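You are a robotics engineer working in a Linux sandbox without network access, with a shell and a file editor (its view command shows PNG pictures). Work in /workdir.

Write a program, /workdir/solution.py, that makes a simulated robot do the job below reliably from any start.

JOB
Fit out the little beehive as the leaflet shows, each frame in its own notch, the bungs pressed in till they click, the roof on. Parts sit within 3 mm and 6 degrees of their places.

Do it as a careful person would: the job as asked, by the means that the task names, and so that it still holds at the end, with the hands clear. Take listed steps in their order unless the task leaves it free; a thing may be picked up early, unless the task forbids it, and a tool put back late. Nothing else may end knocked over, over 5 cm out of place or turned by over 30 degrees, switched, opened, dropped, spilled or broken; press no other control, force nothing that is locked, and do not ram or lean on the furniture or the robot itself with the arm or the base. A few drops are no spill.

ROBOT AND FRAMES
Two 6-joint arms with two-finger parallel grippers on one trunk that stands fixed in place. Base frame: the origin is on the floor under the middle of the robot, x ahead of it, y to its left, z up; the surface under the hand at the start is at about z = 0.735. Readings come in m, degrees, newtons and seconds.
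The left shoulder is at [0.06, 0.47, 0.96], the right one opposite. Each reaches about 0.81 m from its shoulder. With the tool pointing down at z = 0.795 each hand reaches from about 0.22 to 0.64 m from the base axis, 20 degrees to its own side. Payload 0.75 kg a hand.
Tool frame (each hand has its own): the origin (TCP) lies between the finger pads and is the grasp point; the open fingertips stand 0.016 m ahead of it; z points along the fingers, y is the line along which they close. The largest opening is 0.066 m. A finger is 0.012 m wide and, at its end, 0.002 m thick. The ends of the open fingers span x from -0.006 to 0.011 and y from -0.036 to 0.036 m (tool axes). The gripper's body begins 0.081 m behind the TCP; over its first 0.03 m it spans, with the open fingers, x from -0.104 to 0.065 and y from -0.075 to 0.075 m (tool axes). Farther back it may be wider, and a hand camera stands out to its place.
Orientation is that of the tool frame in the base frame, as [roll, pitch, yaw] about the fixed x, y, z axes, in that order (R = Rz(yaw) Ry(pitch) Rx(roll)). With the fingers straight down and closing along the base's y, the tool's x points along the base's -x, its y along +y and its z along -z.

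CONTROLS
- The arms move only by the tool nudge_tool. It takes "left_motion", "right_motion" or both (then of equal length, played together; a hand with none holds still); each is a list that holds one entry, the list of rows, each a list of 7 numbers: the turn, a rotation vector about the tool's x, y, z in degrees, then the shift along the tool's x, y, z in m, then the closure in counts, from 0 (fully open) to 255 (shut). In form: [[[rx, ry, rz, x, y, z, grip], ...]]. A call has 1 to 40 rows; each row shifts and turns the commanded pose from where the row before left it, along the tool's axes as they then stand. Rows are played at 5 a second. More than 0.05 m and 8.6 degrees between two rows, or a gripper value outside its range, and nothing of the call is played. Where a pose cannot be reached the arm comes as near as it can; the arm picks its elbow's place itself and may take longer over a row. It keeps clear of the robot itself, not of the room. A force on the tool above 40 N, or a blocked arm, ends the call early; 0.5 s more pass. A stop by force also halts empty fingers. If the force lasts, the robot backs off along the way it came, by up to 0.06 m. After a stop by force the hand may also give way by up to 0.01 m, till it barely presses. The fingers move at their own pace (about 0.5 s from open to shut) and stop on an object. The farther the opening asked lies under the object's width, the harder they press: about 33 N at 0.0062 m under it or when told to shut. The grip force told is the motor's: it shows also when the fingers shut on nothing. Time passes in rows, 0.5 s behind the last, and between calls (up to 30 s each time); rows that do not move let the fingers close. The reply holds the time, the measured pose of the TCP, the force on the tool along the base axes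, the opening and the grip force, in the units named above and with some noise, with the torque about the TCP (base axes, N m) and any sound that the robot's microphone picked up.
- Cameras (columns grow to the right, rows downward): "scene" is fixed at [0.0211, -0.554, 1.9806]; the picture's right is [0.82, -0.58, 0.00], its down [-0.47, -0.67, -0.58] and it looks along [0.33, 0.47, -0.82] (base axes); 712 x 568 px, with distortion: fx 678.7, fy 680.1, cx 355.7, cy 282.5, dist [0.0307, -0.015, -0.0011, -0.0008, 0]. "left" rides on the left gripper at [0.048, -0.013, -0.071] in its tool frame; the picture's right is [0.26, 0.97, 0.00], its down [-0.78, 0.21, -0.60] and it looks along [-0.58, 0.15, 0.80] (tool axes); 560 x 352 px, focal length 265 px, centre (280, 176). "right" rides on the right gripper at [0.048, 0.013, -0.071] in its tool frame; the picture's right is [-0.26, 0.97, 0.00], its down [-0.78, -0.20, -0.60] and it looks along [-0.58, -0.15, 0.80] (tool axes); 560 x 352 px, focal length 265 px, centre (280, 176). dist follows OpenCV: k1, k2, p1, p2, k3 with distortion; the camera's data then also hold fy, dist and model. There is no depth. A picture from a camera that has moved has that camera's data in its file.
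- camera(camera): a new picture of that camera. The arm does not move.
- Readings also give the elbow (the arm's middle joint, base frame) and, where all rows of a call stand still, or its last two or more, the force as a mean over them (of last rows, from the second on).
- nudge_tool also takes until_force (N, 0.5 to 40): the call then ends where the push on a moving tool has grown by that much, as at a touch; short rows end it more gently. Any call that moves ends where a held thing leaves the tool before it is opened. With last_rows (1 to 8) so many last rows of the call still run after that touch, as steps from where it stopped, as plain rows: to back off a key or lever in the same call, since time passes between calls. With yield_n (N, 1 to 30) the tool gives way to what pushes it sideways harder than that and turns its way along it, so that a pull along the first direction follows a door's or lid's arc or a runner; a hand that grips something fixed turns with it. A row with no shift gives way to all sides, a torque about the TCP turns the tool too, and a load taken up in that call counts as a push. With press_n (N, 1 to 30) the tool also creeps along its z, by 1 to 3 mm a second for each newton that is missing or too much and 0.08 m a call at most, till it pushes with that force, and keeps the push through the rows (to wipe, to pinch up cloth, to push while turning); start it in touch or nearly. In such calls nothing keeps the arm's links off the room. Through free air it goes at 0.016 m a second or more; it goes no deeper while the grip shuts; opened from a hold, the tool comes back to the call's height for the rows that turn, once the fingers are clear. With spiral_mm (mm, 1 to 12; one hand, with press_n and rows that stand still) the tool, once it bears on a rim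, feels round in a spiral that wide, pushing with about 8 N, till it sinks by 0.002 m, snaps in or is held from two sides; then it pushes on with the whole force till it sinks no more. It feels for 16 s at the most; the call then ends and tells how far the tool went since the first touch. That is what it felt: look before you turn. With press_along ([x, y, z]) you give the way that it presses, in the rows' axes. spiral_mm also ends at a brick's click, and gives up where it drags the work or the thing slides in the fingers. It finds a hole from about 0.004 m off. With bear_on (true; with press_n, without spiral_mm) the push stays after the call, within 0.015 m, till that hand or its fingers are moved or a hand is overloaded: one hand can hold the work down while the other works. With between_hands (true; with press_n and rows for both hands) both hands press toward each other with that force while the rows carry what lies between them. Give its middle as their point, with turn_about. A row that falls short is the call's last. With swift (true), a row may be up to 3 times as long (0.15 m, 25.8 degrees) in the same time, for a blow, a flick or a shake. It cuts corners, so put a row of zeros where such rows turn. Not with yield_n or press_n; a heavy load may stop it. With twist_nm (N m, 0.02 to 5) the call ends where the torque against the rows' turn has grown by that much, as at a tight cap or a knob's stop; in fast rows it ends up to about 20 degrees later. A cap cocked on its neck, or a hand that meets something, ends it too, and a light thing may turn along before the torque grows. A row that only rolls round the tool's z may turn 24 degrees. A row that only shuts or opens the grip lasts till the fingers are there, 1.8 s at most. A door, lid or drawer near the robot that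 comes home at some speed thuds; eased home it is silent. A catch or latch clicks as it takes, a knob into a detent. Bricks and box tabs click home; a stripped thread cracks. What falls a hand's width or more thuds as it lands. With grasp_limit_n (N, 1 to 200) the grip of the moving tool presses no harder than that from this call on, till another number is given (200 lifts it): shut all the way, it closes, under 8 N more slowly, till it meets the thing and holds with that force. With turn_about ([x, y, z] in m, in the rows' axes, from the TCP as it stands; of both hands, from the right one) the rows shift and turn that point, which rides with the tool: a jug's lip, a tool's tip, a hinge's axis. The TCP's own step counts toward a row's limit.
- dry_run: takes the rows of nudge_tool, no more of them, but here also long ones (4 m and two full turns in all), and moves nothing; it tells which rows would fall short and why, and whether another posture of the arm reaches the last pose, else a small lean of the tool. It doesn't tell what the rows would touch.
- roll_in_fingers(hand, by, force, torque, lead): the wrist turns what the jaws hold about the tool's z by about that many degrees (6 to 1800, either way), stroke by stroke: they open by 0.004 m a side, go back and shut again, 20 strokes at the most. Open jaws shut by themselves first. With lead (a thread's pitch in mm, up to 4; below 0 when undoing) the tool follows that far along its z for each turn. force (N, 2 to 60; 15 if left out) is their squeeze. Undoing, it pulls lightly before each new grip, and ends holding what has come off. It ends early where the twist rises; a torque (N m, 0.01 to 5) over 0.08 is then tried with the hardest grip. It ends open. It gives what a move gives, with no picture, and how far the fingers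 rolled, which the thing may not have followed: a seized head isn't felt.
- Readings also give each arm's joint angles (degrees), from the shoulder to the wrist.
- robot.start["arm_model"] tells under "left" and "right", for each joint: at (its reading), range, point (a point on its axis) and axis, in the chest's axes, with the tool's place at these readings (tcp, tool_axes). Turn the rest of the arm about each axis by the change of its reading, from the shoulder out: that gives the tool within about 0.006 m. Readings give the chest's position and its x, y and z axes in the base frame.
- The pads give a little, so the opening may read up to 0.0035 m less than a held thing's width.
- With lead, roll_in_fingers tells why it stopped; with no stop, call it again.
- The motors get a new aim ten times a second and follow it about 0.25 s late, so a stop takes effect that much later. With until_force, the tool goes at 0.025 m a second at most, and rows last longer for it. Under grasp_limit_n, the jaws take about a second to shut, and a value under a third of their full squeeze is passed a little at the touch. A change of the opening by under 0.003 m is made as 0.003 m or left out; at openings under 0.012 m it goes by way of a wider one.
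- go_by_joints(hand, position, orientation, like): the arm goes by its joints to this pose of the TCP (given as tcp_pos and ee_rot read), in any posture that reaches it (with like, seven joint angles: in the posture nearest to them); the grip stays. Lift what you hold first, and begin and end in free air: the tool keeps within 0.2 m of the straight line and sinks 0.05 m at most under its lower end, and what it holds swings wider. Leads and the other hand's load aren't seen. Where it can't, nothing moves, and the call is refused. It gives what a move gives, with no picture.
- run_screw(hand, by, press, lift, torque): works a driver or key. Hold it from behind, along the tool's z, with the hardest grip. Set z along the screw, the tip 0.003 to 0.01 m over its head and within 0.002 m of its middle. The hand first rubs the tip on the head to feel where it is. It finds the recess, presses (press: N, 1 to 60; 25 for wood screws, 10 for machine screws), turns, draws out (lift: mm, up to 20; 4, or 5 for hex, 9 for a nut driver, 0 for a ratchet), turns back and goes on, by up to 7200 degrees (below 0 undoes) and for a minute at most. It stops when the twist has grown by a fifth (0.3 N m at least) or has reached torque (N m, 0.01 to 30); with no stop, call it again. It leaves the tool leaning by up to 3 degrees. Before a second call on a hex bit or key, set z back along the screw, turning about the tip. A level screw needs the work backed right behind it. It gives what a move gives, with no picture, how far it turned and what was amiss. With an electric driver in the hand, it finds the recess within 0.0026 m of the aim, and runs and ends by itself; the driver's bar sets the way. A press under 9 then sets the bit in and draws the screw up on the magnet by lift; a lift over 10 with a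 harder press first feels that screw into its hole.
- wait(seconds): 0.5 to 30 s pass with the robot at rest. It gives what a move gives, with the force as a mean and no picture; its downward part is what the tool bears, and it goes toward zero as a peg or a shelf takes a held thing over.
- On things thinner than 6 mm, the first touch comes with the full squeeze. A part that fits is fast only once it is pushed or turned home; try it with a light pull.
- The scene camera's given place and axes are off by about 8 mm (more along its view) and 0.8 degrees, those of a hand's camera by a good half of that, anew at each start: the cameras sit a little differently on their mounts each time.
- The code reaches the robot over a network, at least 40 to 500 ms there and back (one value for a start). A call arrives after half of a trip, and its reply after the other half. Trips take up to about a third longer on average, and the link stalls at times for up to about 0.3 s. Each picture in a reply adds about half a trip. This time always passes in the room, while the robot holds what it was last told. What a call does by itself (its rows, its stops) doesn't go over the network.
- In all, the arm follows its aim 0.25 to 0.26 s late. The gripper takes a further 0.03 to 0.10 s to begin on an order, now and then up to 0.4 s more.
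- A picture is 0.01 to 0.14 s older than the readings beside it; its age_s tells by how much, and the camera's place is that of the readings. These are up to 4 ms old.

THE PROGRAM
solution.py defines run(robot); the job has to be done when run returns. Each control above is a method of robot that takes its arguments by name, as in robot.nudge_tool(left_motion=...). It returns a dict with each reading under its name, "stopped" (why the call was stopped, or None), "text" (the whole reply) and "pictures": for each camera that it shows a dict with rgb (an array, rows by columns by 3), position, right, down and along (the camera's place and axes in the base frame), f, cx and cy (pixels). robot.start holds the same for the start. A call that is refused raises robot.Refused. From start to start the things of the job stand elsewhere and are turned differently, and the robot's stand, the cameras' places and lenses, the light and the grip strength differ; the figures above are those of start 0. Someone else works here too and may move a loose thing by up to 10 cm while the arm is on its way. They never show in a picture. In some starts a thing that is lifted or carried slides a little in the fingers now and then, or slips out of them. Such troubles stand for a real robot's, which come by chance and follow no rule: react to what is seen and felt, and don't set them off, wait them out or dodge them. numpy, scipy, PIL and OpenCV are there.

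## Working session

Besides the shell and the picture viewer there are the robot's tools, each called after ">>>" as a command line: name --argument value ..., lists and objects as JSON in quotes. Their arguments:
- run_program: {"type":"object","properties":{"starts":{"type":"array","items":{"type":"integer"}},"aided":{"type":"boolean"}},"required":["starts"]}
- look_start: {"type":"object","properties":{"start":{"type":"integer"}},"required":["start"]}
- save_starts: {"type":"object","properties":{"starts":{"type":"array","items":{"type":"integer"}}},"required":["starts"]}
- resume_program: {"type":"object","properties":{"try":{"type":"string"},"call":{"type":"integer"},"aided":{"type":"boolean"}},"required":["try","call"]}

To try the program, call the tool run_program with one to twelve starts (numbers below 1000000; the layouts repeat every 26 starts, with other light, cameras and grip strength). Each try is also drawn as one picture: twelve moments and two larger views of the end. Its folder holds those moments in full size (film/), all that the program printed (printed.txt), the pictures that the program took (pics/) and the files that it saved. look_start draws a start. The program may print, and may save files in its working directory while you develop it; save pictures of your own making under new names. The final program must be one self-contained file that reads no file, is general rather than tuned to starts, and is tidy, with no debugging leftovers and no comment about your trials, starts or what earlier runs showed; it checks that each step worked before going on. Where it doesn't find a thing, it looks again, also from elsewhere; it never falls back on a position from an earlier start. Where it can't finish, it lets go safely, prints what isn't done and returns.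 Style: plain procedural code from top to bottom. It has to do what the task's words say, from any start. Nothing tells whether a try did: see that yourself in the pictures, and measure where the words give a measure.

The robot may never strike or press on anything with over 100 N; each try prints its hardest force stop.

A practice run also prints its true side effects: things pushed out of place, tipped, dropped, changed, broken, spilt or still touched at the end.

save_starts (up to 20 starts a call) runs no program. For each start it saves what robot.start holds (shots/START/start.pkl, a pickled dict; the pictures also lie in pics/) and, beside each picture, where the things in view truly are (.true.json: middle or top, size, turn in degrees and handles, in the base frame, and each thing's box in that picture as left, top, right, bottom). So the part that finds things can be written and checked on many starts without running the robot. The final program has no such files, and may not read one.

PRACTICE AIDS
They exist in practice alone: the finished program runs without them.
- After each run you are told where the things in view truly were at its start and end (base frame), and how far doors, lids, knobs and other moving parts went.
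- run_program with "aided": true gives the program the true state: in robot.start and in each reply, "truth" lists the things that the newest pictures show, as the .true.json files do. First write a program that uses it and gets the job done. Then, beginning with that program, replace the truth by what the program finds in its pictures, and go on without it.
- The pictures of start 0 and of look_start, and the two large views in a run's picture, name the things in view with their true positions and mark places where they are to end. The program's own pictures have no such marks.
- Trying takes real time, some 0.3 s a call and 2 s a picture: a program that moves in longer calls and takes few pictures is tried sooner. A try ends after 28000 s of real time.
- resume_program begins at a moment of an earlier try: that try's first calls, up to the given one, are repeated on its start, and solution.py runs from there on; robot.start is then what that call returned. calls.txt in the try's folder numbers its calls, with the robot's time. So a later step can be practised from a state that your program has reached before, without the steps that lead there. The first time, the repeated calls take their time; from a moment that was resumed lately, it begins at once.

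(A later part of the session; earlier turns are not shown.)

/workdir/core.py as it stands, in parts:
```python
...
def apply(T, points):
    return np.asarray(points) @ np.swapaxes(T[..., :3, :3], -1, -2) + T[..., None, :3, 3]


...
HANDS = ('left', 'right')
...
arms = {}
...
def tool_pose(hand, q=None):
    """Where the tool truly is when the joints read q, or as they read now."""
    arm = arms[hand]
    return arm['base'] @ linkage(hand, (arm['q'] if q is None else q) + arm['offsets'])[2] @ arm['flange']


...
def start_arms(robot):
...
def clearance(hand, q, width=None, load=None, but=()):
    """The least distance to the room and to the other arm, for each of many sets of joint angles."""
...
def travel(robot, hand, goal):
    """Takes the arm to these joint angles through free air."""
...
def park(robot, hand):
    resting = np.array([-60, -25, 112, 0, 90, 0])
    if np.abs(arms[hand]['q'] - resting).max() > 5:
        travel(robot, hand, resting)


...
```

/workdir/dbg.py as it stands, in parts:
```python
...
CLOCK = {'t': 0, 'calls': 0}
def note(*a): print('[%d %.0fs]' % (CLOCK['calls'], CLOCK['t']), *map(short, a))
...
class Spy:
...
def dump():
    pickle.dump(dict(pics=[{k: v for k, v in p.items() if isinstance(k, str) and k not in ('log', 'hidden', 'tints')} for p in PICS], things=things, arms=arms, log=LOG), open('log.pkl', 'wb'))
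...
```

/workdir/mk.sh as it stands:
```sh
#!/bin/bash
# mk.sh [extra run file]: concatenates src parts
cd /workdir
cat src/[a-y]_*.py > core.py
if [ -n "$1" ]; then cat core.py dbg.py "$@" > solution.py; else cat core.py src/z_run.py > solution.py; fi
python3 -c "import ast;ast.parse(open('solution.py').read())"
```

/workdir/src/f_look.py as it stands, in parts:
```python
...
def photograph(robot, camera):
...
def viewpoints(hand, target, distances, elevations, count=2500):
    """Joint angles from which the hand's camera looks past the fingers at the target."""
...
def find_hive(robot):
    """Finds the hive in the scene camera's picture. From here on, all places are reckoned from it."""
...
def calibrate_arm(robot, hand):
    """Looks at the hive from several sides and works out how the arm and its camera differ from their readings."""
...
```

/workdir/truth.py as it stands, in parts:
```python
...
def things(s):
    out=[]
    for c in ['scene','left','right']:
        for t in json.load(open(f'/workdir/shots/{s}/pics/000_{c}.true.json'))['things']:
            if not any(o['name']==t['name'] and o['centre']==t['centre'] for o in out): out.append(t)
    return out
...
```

```bash
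cd /workdir && cat src/e_space.py src/f_look.py dbg.py x1.py
```

```text
# ---------------------------------------------------------------- keeping clear of the room

things = {}
FINGER_POINTS = np.vstack([surface_points(finger_solids(0)[:1], 7), surface_points(finger_solids(0)[1:3], 16)])
BODY_POINTS = surface_points([('rail', box(-27, 30, -75, 75, -111, -81)), ('motor', box(-30, 30, -25, 25, -215, -111)),
                              ('bracket', box(-65, -30, -14, 14, -135, -112)), ('camera', box(30, 65, -25, 25, -90, -62)),
                              ('block', apply(pose(turn(1, 25), [-82.5, 0, -104.6]), box(-22, 22, -22, 22, -30, 0)))], 22)


class Trouble(Exception):
    """A step that did not work out."""


def put_thing(name, kind, T):
    things[name] = dict(things.get(name, {}), kind=kind, pose=T)


def model_of(name):
    return MODELS[things[name]['kind']]


def standing(*but):
    """The things whose place is known and that no hand holds."""
    held = [arm['held'] for arm in arms.values()]
    return [name for name, thing in things.items() if thing['pose'] is not None and name not in held and name not in but]


def hand_points(width):
    """Points on the hand, and the room to leave around each."""
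    finger = FINGER_POINTS + Y * width / 2
    points = np.vstack([finger, finger * [1, -1, 1], BODY_POINTS])
    return points, np.clip(-0.06 * points[:, 2], 0, 0.005)


def distance_to(model, points, far):
    """How far points in the model's frame lie outside its solids, up to far."""
    boxes = model['boxes']
    distance = np.maximum(boxes[:, 0].min(0) - points, points - boxes[:, 1].max(0)).max(-1)
    near = distance < far
    distance[near] = np.maximum(boxes[:, 0] - points[near][:, None], points[near][:, None] - boxes[:, 1]).max(-1).min(-1)
    return np.minimum(distance, far)


def room_around(points, pad, but=()):
    """For sets of points (sets, points, 3): the least distance of each set to the standing things."""
    room = np.full(len(points), 0.05)
    low, high = points.min(1), points.max(1)
    for name in standing(*but):
        model, T = model_of(name), things[name]['pose']
        corners = apply(T, box(*np.c_[model['boxes'][:, 0].min(0), model['boxes'][:, 1].max(0)].ravel()))
        near = np.maximum(corners.min(0) - high, low - corners.max(0)).max(1) < 0.05 + np.max(pad)
        if near.any():
            distance = distance_to(model, apply(inverse(T), points[near]), 0.05 + np.max(pad)) - pad
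            room[near] = np.minimum(room[near], distance.min(1))
    return room


def arm_points(hand, q, width=None, load=None):
    """Points on the forearm, the hand and what it carries (kind, pose in the tool), with the room to leave around each."""
    arm = arms[hand]
    points, pad = hand_points(arm['grip'] if width is None else width)
    if load is None and arm['held']:
        load = things[arm['held']]['kind'], things[arm['held']]['in tool']
    if load:
        carried = apply(load[1], MODELS[load[0]]['points'][::5])
        points, pad = np.vstack([points, carried]), np.r_[pad, np.zeros(len(carried))]
    elbow, wrist, _ = linkage(hand, q + arm['offsets'])
    forearm = apply(arm['base'], elbow[:, None] + np.linspace(0, 1, 8)[:, None] * (wrist - elbow)[:, None])
    return np.concatenate([apply(tool_pose(hand, q), points), forearm], 1), np.r_[pad, np.full(8, 0.045)]


def clearance(hand, q, width=None, load=None, but=()):
    """The least distance to the room and to the other arm, for each of many sets of joint angles."""
    points, pad = arm_points(hand, q, width, load)
    other, other_pad = arm_points(OTHER[hand], arms[OTHER[hand]]['q'][None])
    gap = KDTree(other[0]).query(points[:, ::-3], distance_upper_bound=0.15)
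    gap = gap[0] - np.r_[other_pad, 0][gap[1]] - pad[::-3] - 0.03
    return np.minimum(room_around(points, pad, but), gap.min(1))


def raised(hand, q, height):
    """Joint angles with the hand so much higher, and drawn in as far as that takes."""
    T = shift(Z * height) @ tool_pose(hand, q)
    out = T[:3, 3] - TOOL * T[:3, 2] - apply(arms[hand]['base'], [shoulder(hand)])[0]
    T[:2, 3] += out[:2] * min(0, np.sqrt(max(0.58 ** 2 - out[2] ** 2, 0.01)) / np.hypot(*out[:2]) - 1)
    higher = joints_for(hand, T)
    if joint_room(higher) < 0 or np.abs(higher - q)[3:].max() > 60:
        higher[3:] = q[3:]
    return np.clip(higher, LOWEST, HIGHEST)


def way_is_clear(hand, stations, margin):
    q = np.vstack([stations[0], *(eased(a, b, hand) for a, b in zip(stations, stations[1:]))])
    q = np.vstack([np.stack([q[:-1], (q[:-1] + q[1:]) / 2], 1).reshape(-1, 6), q[-1]])
    gone = np.r_[0, np.cumsum(np.linalg.norm(np.diff(tool_pose(hand, q)[:, :3, 3], axis=0), axis=1))]
    room = clearance(hand, q)
    needed = np.minimum(np.minimum(room[0] + 0.1 * gone, room[-1] + 0.1 * (gone[-1] - gone)), margin)
    return (room > needed - 0.002).all()


def travel(robot, hand, goal):
    """Takes the arm to these joint angles through free air."""
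    start = arms[hand]['q']
    heights = sorted(itertools.product((0, 0.04, 0.09, 0.15, 0.22), repeat=2), key=sum)
    ways = [[start, *(raised(hand, q, up) for q, up in zip((start, goal), ups) if up), goal] for ups in heights]
    for _ in range(60):
        first, last = (raised(hand, q, random.uniform(0.02, 0.2)) for q in (start, goal))
        middle = (first + last) / 2 + random.normal(size=6) * [12, 10, 15, 25, 20, 25] - [0, 15, -10, 0, 0, 0]
        ways.append([start, first, np.clip(middle, LOWEST, HIGHEST), last, goal])
    way = next((way for margin in (0.025, 0.008) for way in ways if way_is_clear(hand, way, margin)), None)
    if way is None:
        raise Trouble('the %s arm finds no free way' % hand)
    if not follow(robot, hand, np.vstack([eased(a, b, hand) for a, b in zip(way, way[1:])])):
        raise Trouble('the %s arm was stopped on its way' % hand)


def park(robot, hand):
    resting = np.array([-60, -25, 112, 0, 90, 0])
    if np.abs(arms[hand]['q'] - resting).max() > 5:
        travel(robot, hand, resting)


# ---------------------------------------------------------------- looking, and calibrating on the hive

BOARD_TOP, BOARD_THICKNESS = 0.744, 0.009
FAULTS = np.r_[1, 1, 1, 3, 2, 3, spread([18, 18, 6], 0.7), spread(1.5, 0.3)]
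scene = {}


def photograph(robot, camera):
    picture = develop(robot.camera(camera=camera)['pictures'][camera])
    if camera in arms:
        arm = arms[camera]
        note_pose(camera, inverse(arm['given_camera'] @ picture['view']))
        picture.update(q=arm['q'], width=arm['width'])
        place_picture(picture, camera)
    else:
        picture['view'] = scene.get('view', picture['view'])
    return picture


def place_picture(picture, hand):
    picture['view'] = inverse(tool_pose(hand, picture['q']) @ arms[hand]['camera'])
    hide_fingers(picture, inverse(arms[hand]['camera']), picture['width'])


def screens(*but):
    """What may stand in the way of a look."""
    held = [(model_of(arm['held']), tool_pose(hand) @ things[arm['held']]['in tool'])
            for hand, arm in arms.items() if arm['held'] not in (None, *but)]
    return held + [(model_of(name), things[name]['pose']) for name in standing('table', 'board', 'stand', 'clutter', *but)]


def viewpoints(hand, target, distances, elevations, count=2500):
    """Joint angles from which the hand's camera looks past the fingers at the target."""
    azimuth, roll = random.uniform(-180, 180, (2, count))
    sight = turn(2, azimuth) @ turn(1, 90 + random.uniform(*elevations, count)) @ turn(2, roll)
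    camera = pose(sight @ turn(0, -17), target - sight[:, :, 2] * random.uniform(*distances, (count, 1)))
    q = joints_for(hand, camera @ inverse(arms[hand]['camera']))
    return q[(joint_room(q) > 8) & (np.abs(q[:, 3]) < 110)]


def sets_level(T, height):
    return pose(turn(2, np.degrees(np.arctan2(T[1, 0] - T[0, 1], T[0, 0] + T[1, 1]))), [T[0, 3], T[1, 3], height])


def find_hive(robot):
    """Finds the hive in the scene camera's picture. From here on, all places are reckoned from it."""
    for _ in range(3):
        picture = photograph(robot, 'scene')
        x, y, yaw = (v.ravel() for v in np.meshgrid(np.arange(0.4, 0.7, 0.007), np.arange(-0.3, 0.3, 0.007), np.arange(-16, 17, 4)))
        poses = pose(turn(2, yaw), np.c_[x, y, np.full(len(x), BOARD_TOP)])
        scores = rough_scores(picture, MODELS['hive'], poses, shown(picture, MODELS['hive'], poses[len(poses) // 2]), 2)
        fits = []
        for start in poses[np.argsort(-scores)[:12]]:
            doubt = covariance([10, 10, 1], [0.2, 0.2, 3]) + covariance(8, 0.6, inverse(picture['view'] @ start))
            fits.append((refine([(picture, MODELS['hive'], ())], start, start, doubt, (5, 4, 3, 2, 2)), start, doubt))
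        fit, start, doubt = max(fits, key=lambda one: one[0]['score'])
        if fit['score'] > 0.4:
            break
    else:
        raise Trouble('the hive was not found')
    views = [(picture, MODELS['hive'], ()), (picture, MODELS['board'], [(MODELS['hive'], fit['pose'])])]
    seen = refine(views, fit['pose'], start, doubt, (5, 4, 3, 2, 2))['pose']
    hive = sets_level(seen, BOARD_TOP)
    scene['view'] = picture['view'] = picture['view'] @ seen @ inverse(hive)
    for name in ('hive', 'board', 'table', 'clutter'):
        put_thing(name, name, hive)
    put_thing('leaflet', 'leaflet', hive @ pose(turn(1, 32), [0.17, 0, -BOARD_THICKNESS]))
    return picture


def calibrate_camera(hand, pictures):
    """Finds the camera's true place on the hand from the outlines of the fingers."""
    views, given = [], arms[hand]['given_camera']
    for picture in pictures:
        model = build_model(finger_solids(picture['width']), gap=0.5)
        tips = (model['stuff'] == 'wedge') & (model['points'][:, 2] > -0.036)
        model.update({key: value[tips] for key, value in model.items() if len(value) == len(tips)}, smooth=tips[tips])
        views.append((dict(picture, view=np.eye(4), hidden=np.zeros_like(picture['hidden'])), model, ()))
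    fit = search(views, inverse(given), covariance(3.5, 0.3, given), 6000, 8)
    arms[hand]['camera'] = inverse(fit['pose'])
    return fit['score'] > 0.6


def hive_in_camera(hand, q, faults):
    """Gives the arm these faults, in units of their usual size; returns where its camera would see the hive."""
    arm, values = arms[hand], faults * FAULTS
    arm.update(offsets=values[:6], base=shift(shoulder(hand)) @ as_pose(values[6:12]) @ shift(-shoulder(hand)),
               flange=as_pose(values[12:]))
    return inverse(tool_pose(hand, q) @ arm['camera']) @ things['hive']['pose']


def fit_faults(hand, sightings):
    """The arm's faults that explain the sightings of the hive best, their covariance, and each sighting's misfit."""
    faults = np.zeros(len(FAULTS))
    for round_ in range(7):
        information, pull, misfits = np.eye(len(faults)), -faults, []
        for q, seen, doubt in sightings:
            jacobian = derivative(lambda values: hive_in_camera(hand, q, values), faults)
            miss, weight = as_step(inverse(hive_in_camera(hand, q, faults)) @ seen), np.linalg.inv(doubt)
            misfits.append(miss @ weight @ miss)
            weight = weight / (1 + misfits[-1] / 20 * (round_ > 2))
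            information, pull = information + jacobian.T @ weight @ jacobian, pull + jacobian.T @ weight @ miss
        faults = faults + np.linalg.solve(information, pull)
    return faults, np.linalg.inv(information), np.array(misfits)


def telling_views(hand, count):
    """Views of the hive that together tell most about the arm's faults, in a handy order."""
    candidates = viewpoints(hand, apply(things['hive']['pose'], [[-0.02, 0, 0.08]])[0], (0.2, 0.3), (35, 80))
    candidates = candidates[clearance(hand, candidates, OPEN) > 0.04][:60]
    rows = [derivative(lambda values: hive_in_camera(hand, q, values), np.zeros(len(FAULTS))) / spread(0.4, 0.15)[:, None]
            for q in candidates]
    hive_in_camera(hand, arms[hand]['q'], np.zeros(len(FAULTS)))
    information, chosen = np.eye(len(FAULTS)), []
    for _ in range(count):
        chosen.append(np.argmax([np.linalg.slogdet(information + row.T @ row)[1] for row in rows]))
        information = information + rows[chosen[-1]].T @ rows[chosen[-1]]
    return sorted(candidates[chosen], key=lambda q: q[5])


def calibrate_arm(robot, hand):
    """Looks at the hive from several sides and works out how the arm and its camera differ from their readings."""
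    pictures = []
    for count in (6, 4, 4):
        for q, width in zip(telling_views(hand, count), (OPEN, 0.045, 0.025, 0.035, 0.055, OPEN)):
            arms[hand]['grip'] = width
            travel(robot, hand, q)
            pictures.append(photograph(robot, hand))
        arms[hand]['grip'] = OPEN
        if not calibrate_camera(hand, pictures):
            continue
        sightings, (faults, doubt, misfits) = [], fit_faults(hand, [])
        for picture in pictures + pictures[:2]:
            jacobian = derivative(lambda values: hive_in_camera(hand, picture['q'], values), faults)
            noise = covariance(0.2, 0.04, inverse(hive_in_camera(hand, picture['q'], faults)))
            place_picture(picture, hand)
            if not any(q is picture['q'] for q, _, _ in sightings):
                fit = search([(picture, MODELS['hive'], ())], things['hive']['pose'], jacobian @ doubt @ jacobian.T + 25 * noise, 8000)
                note('sighting', hand, fit)
                if fit['score'] > 0.55:
                    sightings.append((picture['q'], picture['view'] @ fit['pose'], fit['doubt'] + noise))
                    faults, doubt, misfits = fit_faults(hand, sightings)
        hive_in_camera(hand, arms[hand]['q'], faults)
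        note('faults', hand, faults, misfits)
        if (misfits < 30).sum() >= 5:
            return put_thing('stand', 'stand', arms[hand]['base'])
    raise Trouble('the %s arm could not be calibrated' % hand)


# ---- debugging aids (not in the final program)
import pickle, time, os
np.set_printoptions(precision=2, suppress=True, linewidth=220)
LOG = []
def short(v):
    if isinstance(v, dict) and 'score' in v: return 'score %.2f n %d strain %.1f at %s' % (v['score'], v['count'], v['strain'], short(v['pose']))
    if isinstance(v, np.ndarray) and v.shape == (4, 4): return str(np.r_[v[:3, 3] * 1000, Rotation.from_matrix(v[:3, :3]).as_euler('xyz', degrees=True)].round(1))
    if isinstance(v, float): return '%.4g' % v
    return str(v)
CLOCK = {'t': 0, 'calls': 0}
def note(*a): print('[%d %.0fs]' % (CLOCK['calls'], CLOCK['t']), *map(short, a))
def draw(picture, items, scale=2, flip=True):
    im = cv2.resize((255 * (picture['rgb'][..., ::-1] / 255.) ** 0.75).astype(np.uint8), None, fx=scale, fy=scale, interpolation=cv2.INTER_CUBIC)
    for k, (M, T) in enumerate(items):
        i = shown(picture, M, T, [it for m, it in enumerate(items) if m != k])
        for u in (project(picture, apply(picture['view'] @ T, M['points'][i])) + 0.5) * scale - 0.5:
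            cv2.circle(im, (int(u[0] * 16), int(u[1] * 16)), 9, (255, 0, 255), -1, cv2.LINE_AA, 4)
    return im[::-1, ::-1].copy() if flip and 'q' in picture else im
PICS = []
class Spy:
    def __init__(s, robot): s.robot, s.start, s.Refused = robot, robot.start, robot.Refused
    def __getattr__(s, name):
        def call(**k):
            r = getattr(s.robot, name)(**k); CLOCK['calls'] += 1; CLOCK['t'] = r.get('t', CLOCK['t']); CLOCK['last'] = r
            if r.get('truth'): CLOCK['truth'] = r['truth']
            if r.get('stopped') or 'short' in r.get('text', ''): note('STOP', r.get('stopped'), [l for l in r['text'].split('\n') if 'short' in l])
            return r
        return call
_photograph = photograph
def photograph(robot, camera):
    p = _photograph(robot, camera); p['camera'] = camera; p['call'] = CLOCK['calls']; p['truth'] = CLOCK['last'].get('truth')
    p['things'] = {k: dict(v) for k, v in things.items()}; p['arms'] = {k: dict(v) for k, v in arms.items()}; p['tag'] = CLOCK.get('tag')
    for old in PICS[-12:-11]:
        for k in [k for k in old if isinstance(k, tuple)]: del old[k]
    PICS.append(p); return p
def dump():
    pickle.dump(dict(pics=[{k: v for k, v in p.items() if isinstance(k, str) and k not in ('log', 'hidden', 'tints')} for p in PICS], things=things, arms=arms, log=LOG), open('log.pkl', 'wb'))
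def load(path):
    D = pickle.load(open(path, 'rb')); things.clear(); things.update(D['things']); arms.clear(); arms.update(D['arms'])
    for i, p in enumerate(D['pics']):
        D['pics'][i] = p = dict(develop(p), view=p['view'])
        if 'q' in p: hide_fingers(p, inverse(arms[p['camera']]['camera']), p['width'])
    return D
def restore(p):
    things.clear(); things.update({k: dict(v) for k, v in p['things'].items()}); arms.clear(); arms.update({k: dict(v) for k, v in p['arms'].items()})
DOWN = np.diag([-1., 1, -1])
def run(robot):
    robot = Spy(robot)
    try:
        start_arms(robot)
        for h in HANDS: park(robot, h)
        find_hive(robot); H = things['hive']['pose']; note('hive', H)
        for h in HANDS:
            calibrate_arm(robot, h); note('camera', inverse(arms[h]['given_camera']) @ arms[h]['camera'])
            CLOCK['tag'] = 'survey'
            spots = [(-0.14, 0.3), (0.07, 0.3), (0.07, 0.2)] if h == 'left' else [(-0.2, -0.15), (-0.2, -0.4), (-0.08, -0.38), (-0.08, -0.24), (0.09, -0.32)]
            for x, y in spots:
                q = viewpoints(h, apply(H, [[x, y, 0.02]])[0], (0.24, 0.27), (55, 75)); q = q[clearance(h, q) > 0.02]
                travel(robot, h, q[np.argmin(np.abs(q - arms[h]['q']).sum(1))]); photograph(robot, h)
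            CLOCK['tag'] = 'settle'
            T = H @ pose(turn(1, -45) @ DOWN @ turn(2, 180), [0, -SIDE[h] * 0.11, 0.2])
            for k in range(4):
                G = shift(random.normal(size=3) * 0.003) @ T
                travel(robot, h, joints_for(h, shift([-0.02, 0, 0.04]) @ G))
                if k == 0:
                    p = photograph(robot, h); f = refine([(p, MODELS['hive'], ())], H, H, covariance(3, 1)); note('check', f, inverse(H) @ f['pose'])
                out = []
                for up in (0.025, 0.012, 0.005, 0.0, -0.003):
                    slide(robot, h, shift(Z * up) @ G); E = tool_pose(h)
                    out.append(np.r_[(E[:3, 3] - G[:3, 3] - Z * up) * 1000, apart(E, G)[1]]); LOG.append((h, up, arms[h]['q'], joints_for(h, shift(Z * up) @ G), arms[h]['command']))
                note('settle', *[o.round(1) for o in out])
            park(robot, h)
    finally:
        dump()
```

```bash
cd /workdir && cat x2.py && cat truth.py && ls runs shots/0 shots/0/pics && cat t18.py
```

```text
DOWN = np.diag([-1., 1, -1])
def run(robot):
    robot = Spy(robot)
    try:
        start_arms(robot); h = 'right'; a = arms[h]
        park(robot, 'left')
        T = pose(turn(1, -50) @ DOWN @ turn(2, 180), [0.55, -0.06, 0.95]); q0 = joints_for(h, T)
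        travel(robot, h, q0)
        note_readings(robot.go_by_joints(hand=h, position=T[:3, 3].tolist(), orientation=Rotation.from_matrix(T[:3, :3]).as_euler('xyz', degrees=True).tolist(), like=np.insert(q0, 2, 0).tolist()))
        S = dict(T=T); R = T[:3, :3].T
        def go(tag, move, n=1):
            r = note_readings(robot.nudge_tool(right_motion=[[np.r_[0, 0, 0, R @ move / n, 0].tolist()] * n])); S['T'] = shift(move) @ S['T']
            c = joints_for(h, S['T']); w = np.linalg.norm(linkage(h, c)[1] - shoulder(h))
            E = tool_pose(h)
            print(tag, 'reach %.3f elbow %.1f' % (w, c[2]), 'q-c', (a['q'] - c).round(1), 'p', ((E[:3, 3] - S['T'][:3, 3]) * 1000).round(1), 'rot %.1f' % apart(E, S['T'])[1])
        for k in range(7):
            go('out ', np.array([0, 0.02 if k < 2 else 0.009, 0]), 2)
            go('up  ', np.array([0, 0, 0.03]), 3)
            go('down', np.array([0, 0, -0.04]), 4)
            go('slow', np.array([0, 0, -0.01]), 12)
            go('one ', np.array([0, 0, -0.004]), 1)
            go('up  ', np.array([0, 0, 0.024]), 1)
    finally:
        dump()
import json,glob,pickle,numpy as np
def things(s):
    out=[]
    for c in ['scene','left','right']:
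        for t in json.load(open(f'/workdir/shots/{s}/pics/000_{c}.true.json'))['things']:
            if not any(o['name']==t['name'] and o['centre']==t['centre'] for o in out): out.append(t)
    return out
if __name__=='__main__':
  for s in range(26):
    T=things(s); h=[t for t in T if t['name']=='mating hive box'][0]
    st=pickle.load(open(f'shots/{s}/start.pkl','rb'))
    print(s,'hive',h['centre'],h['yaw'],h['size'],'cam',st['pictures']['scene']['position'],len(T))
    if s<6:
      for t in sorted(T,key=lambda t:t['name']):
        print('   ',t['name'],np.round(np.array(t['centre'])-h['centre'],3),t['size'],t['yaw'],t['tilt'],t['foot_top_z'])
runs:
002_start1
004_start18
005_start18
006_start18
007_start18
008_start18
008_start3
009_start1
009_start16
009_start2
010_start16
011_start16
012_start16
012_start4
013_start6
014_start6
015_start6
016_start6
017_start6
018_start6

shots/0:
pics
start.pkl

shots/0/pics:
000_left.json
000_left.png
000_left.true.json
000_right.json
000_right.png
000_right.true.json
000_scene.json
000_scene.png
000_scene.true.json
from solution import *
from truth import things as truth
class Fake:
    def __init__(s,n): s.start=pickle.load(open(f'shots/{n}/start.pkl','rb'))
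    def camera(s,camera): return s.start
import solution
old=solution.refine; best=[]
def rf(*a,**k):
    f=old(*a,**k); best.append(f['score']); return f
solution.refine=rf
for s in range(26):
    things.clear(); scene.clear(); best.clear(); t=time.time()
    h=[t for t in truth(s) if t['name']=='mating hive box'][0]
    try: p=find_hive(Fake(s)); print(s,short(things['hive']['pose']),(things['hive']['pose'][:2,3]-h['centre'][:2]-[0.029,0])*1000,np.sort(best[:12])[::-2],round(time.time()-t,1))
    except Trouble as e: print(s,e,max(best))
```

View /workdir/start0/pics/000_scene.png

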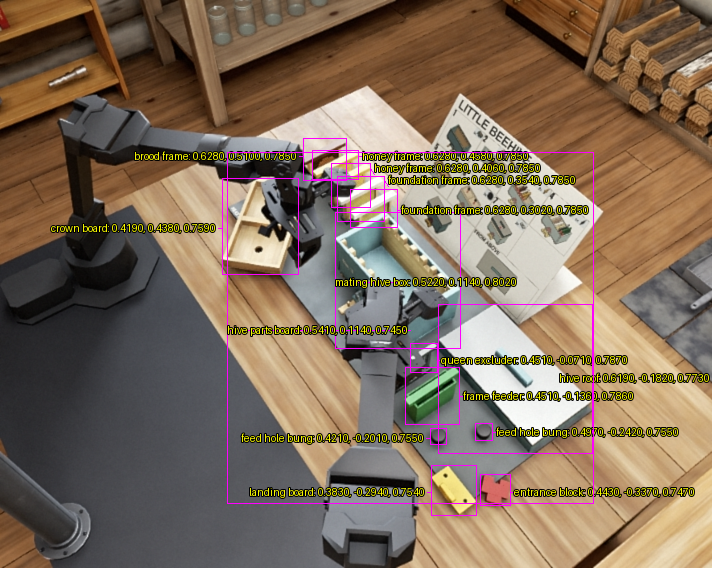

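```bash
cd /workdir && cat shots/0/pics/000_scene.true.json | head -c 5000; echo; cat runs/013_start6/printed.txt | head -40; ls runs/013_start6 runs/013_start6/pics; cat mont.py
```

```text
{"time_s": 0.0, "things": [{"name": "mating hive box", "centre": [0.522, 0.114, 0.802], "size": [0.254, 0.19, 0.117], "yaw": -90.0, "tilt": 0, "foot_top_z": [0.744, 0.861], "box": [335, 212, 460, 348]}, {"name": "honey frame", "centre": [0.628, 0.458, 0.785], "size": [0.018, 0.118, 0.082], "yaw": -90.0, "tilt": 0, "foot_top_z": [0.744, 0.826], "box": [312, 150, 358, 179]}, {"name": "foundation frame", "centre": [0.628, 0.302, 0.785], "size": [0.018, 0.118, 0.082], "yaw": -90.0, "tilt": 0, "foot_top_z": [0.744, 0.826], "box": [350, 189, 397, 227]}, {"name": "brood frame", "centre": [0.628, 0.51, 0.785], "size": [0.018, 0.118, 0.082], "yaw": -90.0, "tilt": 0, "foot_top_z": [0.744, 0.826], "box": [303, 138, 346, 180]}, {"name": "foundation frame", "centre": [0.628, 0.354, 0.785], "size": [0.018, 0.118, 0.082], "yaw": -90.0, "tilt": 0, "foot_top_z": [0.744, 0.826], "box": [337, 176, 384, 221]}, {"name": "honey frame", "centre": [0.628, 0.406, 0.785], "size": [0.018, 0.118, 0.082], "yaw": -90.0, "tilt": 0, "foot_top_z": [0.744, 0.826], "box": [331, 163, 370, 207]}, {"name": "queen excluder", "centre": [0.451, -0.071, 0.787], "size": [0.01, 0.118, 0.087], "yaw": -90.0, "tilt": 0, "foot_top_z": [0.744, 0.831], "box": [410, 343, 437, 372]}, {"name": "frame feeder", "centre": [0.451, -0.136, 0.786], "size": [0.034, 0.118, 0.084], "yaw": -90.0, "tilt": 0, "foot_top_z": [0.744, 0.828], "box": [405, 367, 459, 424]}, {"name": "landing board", "centre": [0.383, -0.294, 0.754], "size": [0.08, 0.039, 0.02], "yaw": -90.0, "tilt": 0, "foot_top_z": [0.744, 0.764], "box": [431, 465, 476, 515]}, {"name":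 "entrance block", "centre": [0.443, -0.337, 0.747], "size": [0.05, 0.012, 0.044], "yaw": -48.0, "tilt": 100, "foot_top_z": [0.733, 0.761], "box": [480, 474, 510, 505]}, {"name": "crown board", "centre": [0.419, 0.438, 0.759], "size": [0.254, 0.132, 0.03], "yaw": 44.0, "tilt": 0, "foot_top_z": [0.744, 0.774], "box": [222, 178, 298, 274]}, {"name": "hive roof", "centre": [0.619, -0.182, 0.773], "size": [0.274, 0.152, 0.059], "yaw": -90.0, "tilt": 0, "foot_top_z": [0.744, 0.803], "box": [438, 304, 592, 453]}, {"name": "feed hole bung", "centre": [0.497, -0.242, 0.755], "size": [0.028, 0.028, 0.022], "yaw": -135.0, "tilt": 0, "foot_top_z": [0.744, 0.766], "box": [475, 423, 492, 440]}, {"name": "feed hole bung", "centre": [0.421, -0.201, 0.755], "size": [0.028, 0.028, 0.022], "yaw": -90.0, "tilt": 0, "foot_top_z": [0.744, 0.766], "box": [430, 428, 446, 444]}, {"name": "hive parts board", "centre": [0.541, 0.114, 0.745], "size": [0.88, 0.33, 0.021], "yaw": -90.0, "tilt": 0, "foot_top_z": [0.735, 0.756], "box": [227, 152, 593, 503]}]}
[3 12s] hive [544.3   1.1 744.    0.    0.   -0.3]
[17 63s] sighting left score 0.83 n 1017 strain 0.8 at [556.8  14.3 744.3   0.1  -0.9  -1.2]
[17 63s] sighting left score 0.75 n 1044 strain 0.1 at [543.6   1.2 743.4   0.   -0.   -0.3]
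[17 63s] sighting left score 0.83 n 877 strain 0.3 at [544.4   1.7 743.7  -0.    0.1  -0.4]
[17 63s] sighting left score 0.80 n 927 strain 0.3 at [543.5   1.  743.7  -0.    0.   -0.4]
[17 63s] sighting left score 0.73 n 1196 strain 0.2 at [544.    0.9 744.1   0.    0.1  -0.3]
[17 63s] sighting left score 0.75 n 1247 strain 0.7 at [544.6   1.2 744.1   0.1  -0.1  -0.3]
[17 63s] faults left [ 0.1  -0.15 -0.02  0.09  0.14  0.45 -0.45 -0.63 -0.    0.06  0.15 -0.07  0.01 -0.04  0.58  0.23 -0.16 -0.04] [0.7  1.04 0.34 0.74 0.64 1.5 ]
[17 63s] camera [-0.8 -0.4  2.8  0.2  0.2 -0.1]
[26 95s] check score 0.81 n 1237 strain 0.0 at [544.3   1.1 744.   -0.1   0.1  -0.3] [-0.1 -0.  -0.  -0.1  0.1  0. ]
[31 103s] settle [-1.3 -1.4 -1.6  0.4] [0.8 0.9 0.6 0.2] [0.4 1.7 0.4 0.3] [0.1 0.1 0.2 0.3] [ 0.2 -0.4 -0.3  0.2]
[37 112s] settle [-1.4 -0.9  0.8  0.4] [ 0.5 -0.8  0.9  0.2] [0.7 0.4 0.1 0.3] [-0.3  0.7 -3.   0.2] [-0.3  0.7  0.9  0.1]
[43 121s] settle [-0.6 -1.1 -0.2  0.3] [2.3 0.3 0.1 0.3] [-0.   1.  -0.4  0.2] [-1.3  0.6 -2.4  0.6] [ 0.2 -0.5  0.5  0.2]
[49 130s] settle [-0.8 -1.7  0.6  0.3] [-0.6 -0.   0.2  0.4] [-0.2 -0.2 -0.3  0.6] [-0.6  0.4 -0.6  0.3] [1.8 0.1 1.1 0.2]
[65 192s] sighting right score 0.75 n 1218 strain 2.4 at [563.7  18.8 761.   -1.9  -2.8   1.7]
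[65 192s] sighting right score 0.74 n 1031 strain 1.3 at [539.2   2.8 738.9  -0.4   1.    0.2]
[65 192s] sighting right score 0.68 n 1040 strain 0.4 at [545.4   0.3 744.7  -0.1  -0.1  -0.4]
[65 192s] sighting right score 0.76 n 917 strain 0.6 at [543.8   0.3 743.7  -0.2   0.   -0.1]
[65 192s] sighting right score 0.77 n 1147 strain 0.2 at [544.3   0.9 744.2  -0.   -0.   -0.2]
[65 192s] sighting right score 0.73 n 1263 strain 0.1 at [544.5   1.  744.   -0.1  -0.   -0.3]
[65 192s] faults right [-0.84  0.22 -0.28  1.06 -0.16  0.25 -0.81 -0.77 -0.    0.2  -0.13 -0.59  0.25  0.12  0.05 -0.64 -0.23  0.03] [0.82 0.42 2.03 0.5  0.56 0.19]
[65 192s] camera [-4.5  0.8 -4.7 -0.1 -0.1  0.2]
[78 231s] check score 0.80 n 1172 strain 0.0 at [544.7   1.3 744.1  -0.   -0.   -0.3] [ 0.4  0.2  0.1 -0.  -0.  -0.1]
[83 239s] settle [-0.9  2.4 -0.   0.3] [-0.1 -1.6 -2.1  0.2] [ 0.5 -1.6 -1.9  0.7] [0.4 0.  0.2 0.3] [-0.  -0.   0.4  0.2]
[89 248s] settle [-1.   1.3 -2.6  0.5] [ 0.4 -0.2 -2.2  0.4] [ 0.3 -1.2 -0.2  0.4] [-0.1 -0.2 -0.6  0.3] [-0.1  1.6  1.2  0.3]
[95 257s] settle [-0.4  1.2 -0.9  0.2] [-0.9 -0.3 -2.   0.2] [ 0.3 -0.4 -0.3  0.3] [ 0.9 -0.5  0.9  0.2] [-0.2 -0.2  0.1  0.3]
[101 266s] settle [-0.7  1.4 -2.5  0.2] [-0.3 -1.2 -1.8  0.3] [-0.  -0.3  0.7  0.2] [ 0.2 -0.3 -1.3  0.4] [ 0.7 -1.6 -0.1  0.3]
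runs/013_start6:
calls.txt
film
film.png
log.pkl
pics
printed.txt
solution.py

runs/013_start6/pics:
000_left.json
000_left.png
000_right.json
000_right.png
000_scene.json
000_scene.png
004_scene.json
004_scene.png
008_left.json
008_left.png
011_left.json
011_left.png
015_left.json
015_left.png
018_left.json
018_left.png
021_left.json
021_left.png
023_left.json
023_left.png
027_left.json
027_left.png
029_left.json
029_left.png
032_left.json
032_left.png
037_left.json
037_left.png
072_right.json
072_right.png
075_right.json
075_right.png
077_right.json
077_right.png
081_right.json
081_right.png
083_right.json
083_right.png
086_right.json
086_right.png
089_right.json
089_right.png
091_right.json
091_right.png
093_right.json
093_right.png
096_right.json
096_right.png
098_right.json
098_right.png
102_right.json
102_right.png
import sys,cv2,numpy as np
def mont(files,out,cols=2,scale=1.0):
    ims=[cv2.imread(f) if isinstance(f,str) else f for f in files]
    ims=[cv2.resize(i,None,fx=scale,fy=scale,interpolation=cv2.INTER_CUBIC if scale>1 else cv2.INTER_AREA) for i in ims]
    h=max(i.shape[0] for i in ims); w=max(i.shape[1] for i in ims)
    rows=(len(ims)+cols-1)//cols
    M=np.zeros((rows*h,cols*w,3),np.uint8)
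    for k,i in enumerate(ims):
        M[k//cols*h:k//cols*h+i.shape[0],k%cols*w:k%cols*w+i.shape[1]]=i
        if isinstance(files[k],str): cv2.putText(M,files[k][-34:],(k%cols*w+4,k//cols*h+14),0,0.45,(0,255,255),1)
    cv2.imwrite(out,M)
if __name__=='__main__':
    mont(sys.argv[4:],sys.argv[1],int(sys.argv[2]),float(sys.argv[3]))
```

```bash
cd /workdir && cat > t22.py <<'EOF'
from truth import *
for s in range(26):
    T=things(s); h=[t for t in T if t['name']=='mating hive box'][0]
    o='%d hy %.3f yaw %s | '%(s,h['centre'][1],h['yaw'])
    for t in sorted(T,key=lambda t:t['name']):
        if t['name'] in ('entrance block','landing board','feed hole bung','frame feeder','hive roof','crown board'):
            c=np.array(t['centre'])-h['centre']-[0.029,0,0]
            o+='%s(%d,%d,%d y%d t%d) '%(t['name'].split()[-1][:3] if 'board' not in t['name'] else t['name'][:3],c[0]*1000,c[1]*1000,(t['centre'][2]-0.744)*1000,t['yaw'],t['tilt'])
    print(o)
EOF
python3 t22.py
```

```text
0 hy 0.114 yaw -90.0 | cro(-132,324,15 y44 t0) blo(-108,-451,3 y-48 t100) bun(-54,-356,11 y-135 t0) bun(-130,-315,11 y-90 t0) fee(-100,-250,42 y-90 t0) roo(67,-296,29 y-90 t0) lan(-168,-408,10 y-90 t0) 
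1 hy 0.065 yaw -90.0 | cro(-152,249,12 y-15 t2) blo(-65,-385,22 y-90 t0) bun(-70,-315,11 y-90 t0) bun(-130,-315,11 y-90 t0) fee(-100,-250,42 y-90 t0) roo(118,-336,29 y2 t0) lan(-135,-375,10 y-90 t0) 
2 hy -0.002 yaw -91.0 | cro(-142,312,15 y-50 t0) blo(-69,-385,22 y-91 t0) bun(-219,-115,2 y165 t0) bun(-99,-320,11 y-113 t0) fee(-103,-250,42 y-91 t0) roo(64,-298,29 y-91 t0) lan(-203,-390,7 y-173 t8) 
3 hy -0.035 yaw -90.0 | cro(-88,295,15 y-90 t0) blo(-65,-385,22 y-90 t0) bun(-59,-326,11 y-2 t0) bun(-259,-424,2 y-33 t0) fee(-100,-249,42 y-90 t0) roo(147,-344,29 y-6 t0) lan(-135,-436,10 y135 t0) 
4 hy 0.015 yaw -90.0 | cro(-96,398,12 y-101 t2) blo(-62,-404,22 y33 t0) bun(-72,-350,11 y-135 t0) bun(-130,-315,11 y-90 t0) fee(-100,-250,42 y-90 t0) roo(67,-297,29 y-90 t0) lan(-301,-409,1 y72 t0) 
5 hy 0.015 yaw -90.0 | cro(-120,341,15 y97 t0) blo(-85,-445,19 y121 t17) bun(-70,-315,11 y-90 t0) bun(-132,-348,11 y-172 t0) fee(-96,-260,42 y85 t0) roo(61,-365,29 y90 t0) lan(-244,-389,1 y106 t0) 
6 hy 0.015 yaw -90.0 | cro(-140,320,12 y-26 t2) blo(-205,-173,1 y159 t97) bun(-94,-223,11 y-62 t0) bun(-103,-321,11 y127 t0) fee(-239,-433,33 y-28 t0) roo(111,-388,28 y-88 t3) lan(-98,-432,10 y-85 t0) 
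7 hy -0.035 yaw -90.0 | cro(-130,295,12 y-172 t2) blo(-261,-157,13 y-15 t0) bun(-70,-314,11 y-90 t0) bun(-130,-314,11 y-90 t0) fee(-100,-249,42 y-90 t0) roo(152,-338,29 y-170 t0) lan(-125,-454,8 y99 t9) 
8 hy 0.015 yaw -90.0 | cro(-137,294,15 y108 t0) blo(-80,-479,-3 y1 t90) bun(-70,-315,11 y-90 t0) bun(-113,-360,11 y-84 t0) fee(-100,-250,42 y-90 t0) roo(67,-297,29 y-90 t0) lan(-204,-392,6 y-51 t8) 
9 hy 0.006 yaw -90.0 | cro(-148,263,12 y-5 t2) blo(-67,-385,22 y-90 t0) bun(-72,-315,11 y-90 t0) bun(-132,-315,11 y-90 t0) fee(-101,-250,42 y-90 t0) roo(66,-298,29 y-90 t0) lan(-176,-430,10 y155 t0) 
10 hy 0.015 yaw -90.0 | cro(-139,258,12 y18 t2) blo(-53,-428,22 y-108 t0) bun(-52,-230,11 y-41 t0) bun(-168,-428,11 y-141 t0) fee(-326,-364,33 y-129 t0) roo(67,-297,29 y-90 t0) lan(-136,-329,10 y81 t0) 
11 hy 0.015 yaw -90.0 | cro(-141,293,15 y63 t0) blo(-137,-157,22 y-10 t0) bun(-57,-329,11 y-55 t0) bun(-260,-423,2 y128 t0) fee(-122,-234,42 y-86 t0) roo(67,-297,29 y-90 t0) lan(-122,-445,9 y-101 t11) 
12 hy 0.015 yaw -90.0 | cro(-156,357,12 y-38 t3) blo(-77,-441,19 y90 t17) bun(-70,-315,11 y-90 t0) bun(-130,-315,11 y-90 t0) fee(-100,-250,42 y-90 t0) roo(64,-378,29 y85 t0) lan(-235,-411,1 y-36 t0) 
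13 hy -0.062 yaw -91.0 | cro(-107,293,15 y97 t0) blo(-166,-142,22 y172 t0) bun(-81,-339,11 y44 t0) bun(-134,-340,11 y-66 t0) fee(-103,-249,42 y-91 t0) roo(63,-298,29 y-91 t0) lan(-144,-447,9 y43 t11) 
14 hy 0.065 yaw -90.0 | cro(-123,337,15 y59 t0) blo(-256,-92,13 y-168 t0) bun(-79,-450,3 y104 t7) bun(-235,-412,2 y45 t0) fee(-100,-250,42 y-90 t0) roo(67,-297,29 y-90 t0) lan(-127,-312,10 y-13 t0) 
15 hy 0.027 yaw -91.0 | cro(-73,289,15 y89 t0) blo(-69,-385,22 y-91 t0) bun(-73,-315,11 y-91 t0) bun(-140,-356,11 y62 t0) fee(-103,-250,42 y-91 t0) roo(52,-416,29 y-92 t0) lan(-155,-447,9 y-66 t10) 
16 hy 0.015 yaw -90.0 | cro(-136,278,13 y-38 t3) blo(-65,-385,22 y-90 t0) bun(-70,-315,11 y-90 t0) bun(-195,-422,2 y166 t0) fee(-100,-250,42 y-90 t0) roo(67,-297,29 y-90 t0) lan(-135,-375,10 y-90 t0) 
17 hy 0.015 yaw -90.0 | cro(-139,295,12 y-1 t2) blo(-72,-410,22 y171 t0) bun(-195,-119,5 y-105 t91) bun(-255,-409,2 y129 t0) fee(-100,-250,42 y-90 t0) roo(67,-297,29 y-90 t0) lan(-135,-375,10 y-90 t0) 
18 hy 0.015 yaw -90.0 | cro(-130,325,15 y-60 t0) blo(-70,-369,22 y-168 t0) bun(-70,-315,11 y-90 t0) bun(-130,-315,11 y-90 t0) fee(-148,-251,42 y-73 t0) roo(120,-373,29 y178 t3) lan(-164,-404,10 y137 t0) 
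19 hy 0.015 yaw -90.0 | cro(-137,273,15 y43 t0) blo(-263,-146,13 y-61 t0) bun(-59,-330,11 y-179 t0) bun(-222,-391,2 y136 t0) fee(-100,-250,42 y-90 t0) roo(91,-381,29 y-77 t0) lan(-134,-345,10 y165 t0) 
20 hy -0.035 yaw -90.0 | cro(-92,381,13 y95 t2) blo(-77,-446,19 y76 t17) bun(-258,-111,2 y-99 t0) bun(-234,-399,2 y21 t0) fee(-100,-249,42 y-90 t0) roo(67,-297,29 y-90 t0) lan(-148,-326,10 y-12 t0) 
21 hy 0.065 yaw -90.0 | cro(-153,321,12 y145 t3) blo(-94,-434,22 y-28 t0) bun(-70,-315,11 y-90 t0) bun(-142,-359,11 y58 t0) fee(-100,-250,42 y-90 t0) roo(67,-297,29 y-90 t0) lan(-179,-447,8 y-1 t23) 
22 hy 0.015 yaw -90.0 | cro(-139,299,15 y97 t0) blo(-72,-454,19 y82 t16) bun(-198,-149,2 y-177 t0) bun(-130,-315,11 y-90 t0) fee(-100,-250,42 y-90 t0) roo(67,-297,29 y-90 t0) lan(-209,-423,1 y-89 t0) 
23 hy -0.085 yaw -90.0 | cro(-142,373,12 y35 t2) blo(-77,-316,22 y143 t0) bun(-155,-126,11 y-81 t0) bun(-130,-315,11 y-90 t0) fee(-100,-250,42 y-90 t0) roo(67,-297,29 y-90 t0) lan(-215,-443,1 y-80 t0) 
24 hy 0.015 yaw -90.0 | cro(-114,388,13 y-103 t2) blo(-55,-313,22 y113 t0) bun(-196,-150,2 y-57 t0) bun(-135,-300,11 y-117 t0) fee(-100,-250,42 y-90 t0) roo(61,-346,29 y90 t0) lan(-147,-436,10 y-122 t0) 
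25 hy 0.015 yaw -90.0 | cro(-143,353,13 y-78 t1) blo(-81,-399,22 y75 t0) bun(-70,-315,11 y-90 t0) bun(-130,-315,11 y-90 t0) fee(-100,-250,42 y-90 t0) roo(129,-310,29 y-2 t0) lan(-244,-414,1 y176 t0) 
```

```bash
cd /workdir && cat > x3.py <<'EOF'
def run(robot):
    robot = Spy(robot)
    try:
        start_arms(robot)
        for h in HANDS: park(robot, h)
        find_hive(robot); H = things['hive']['pose']; note('hive', H)
        for h in HANDS:
            calibrate_arm(robot, h)
            CLOCK['tag'] = 'survey'
            spots = [(-0.13, 0.32), (0.07, 0.29)] if h == 'left' else [(-0.19, -0.17), (-0.22, -0.4), (-0.08, -0.37), (0.09, -0.34)]
            for x, y in spots:
                q = viewpoints(h, apply(H, [[x, y, 0.02]])[0], (0.25, 0.29), (58, 80)); q = q[clearance(h, q) > 0.02]
                travel(robot, h, q[np.argmin(np.abs(q - arms[h]['q']).sum(1))]); photograph(robot, h)
            CLOCK['tag'] = 'leaflet'
            if h == 'right':
                q = viewpoints(h, apply(things['leaflet']['pose'], [[0, -0.05, 0.22]])[0], (0.2, 0.24), (20, 45), 9000); q = q[clearance(h, q) > 0.02]
                d = tool_pose(h, q)[:, 0, 2]
                travel(robot, h, q[np.argmax(d)]); photograph(robot, h)
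            CLOCK['tag'] = None
            park(robot, h)
        note('keys', list(CLOCK['last'].keys()))
    finally:
        dump()
EOF
sed -i "s/                note('sighting', hand, fit)//; s/        note('faults', hand, faults, misfits)/        note('misfits', hand, misfits)/" src/f_look.py && python3 - <<'EOF'
s=open('/workdir/src/f_look.py').read()
s=s.replace("8000)\n\n","8000)\n")
open('/workdir/src/f_look.py','w').write(s)
EOF
./mk.sh x3.py
```

```text
(no output)
```

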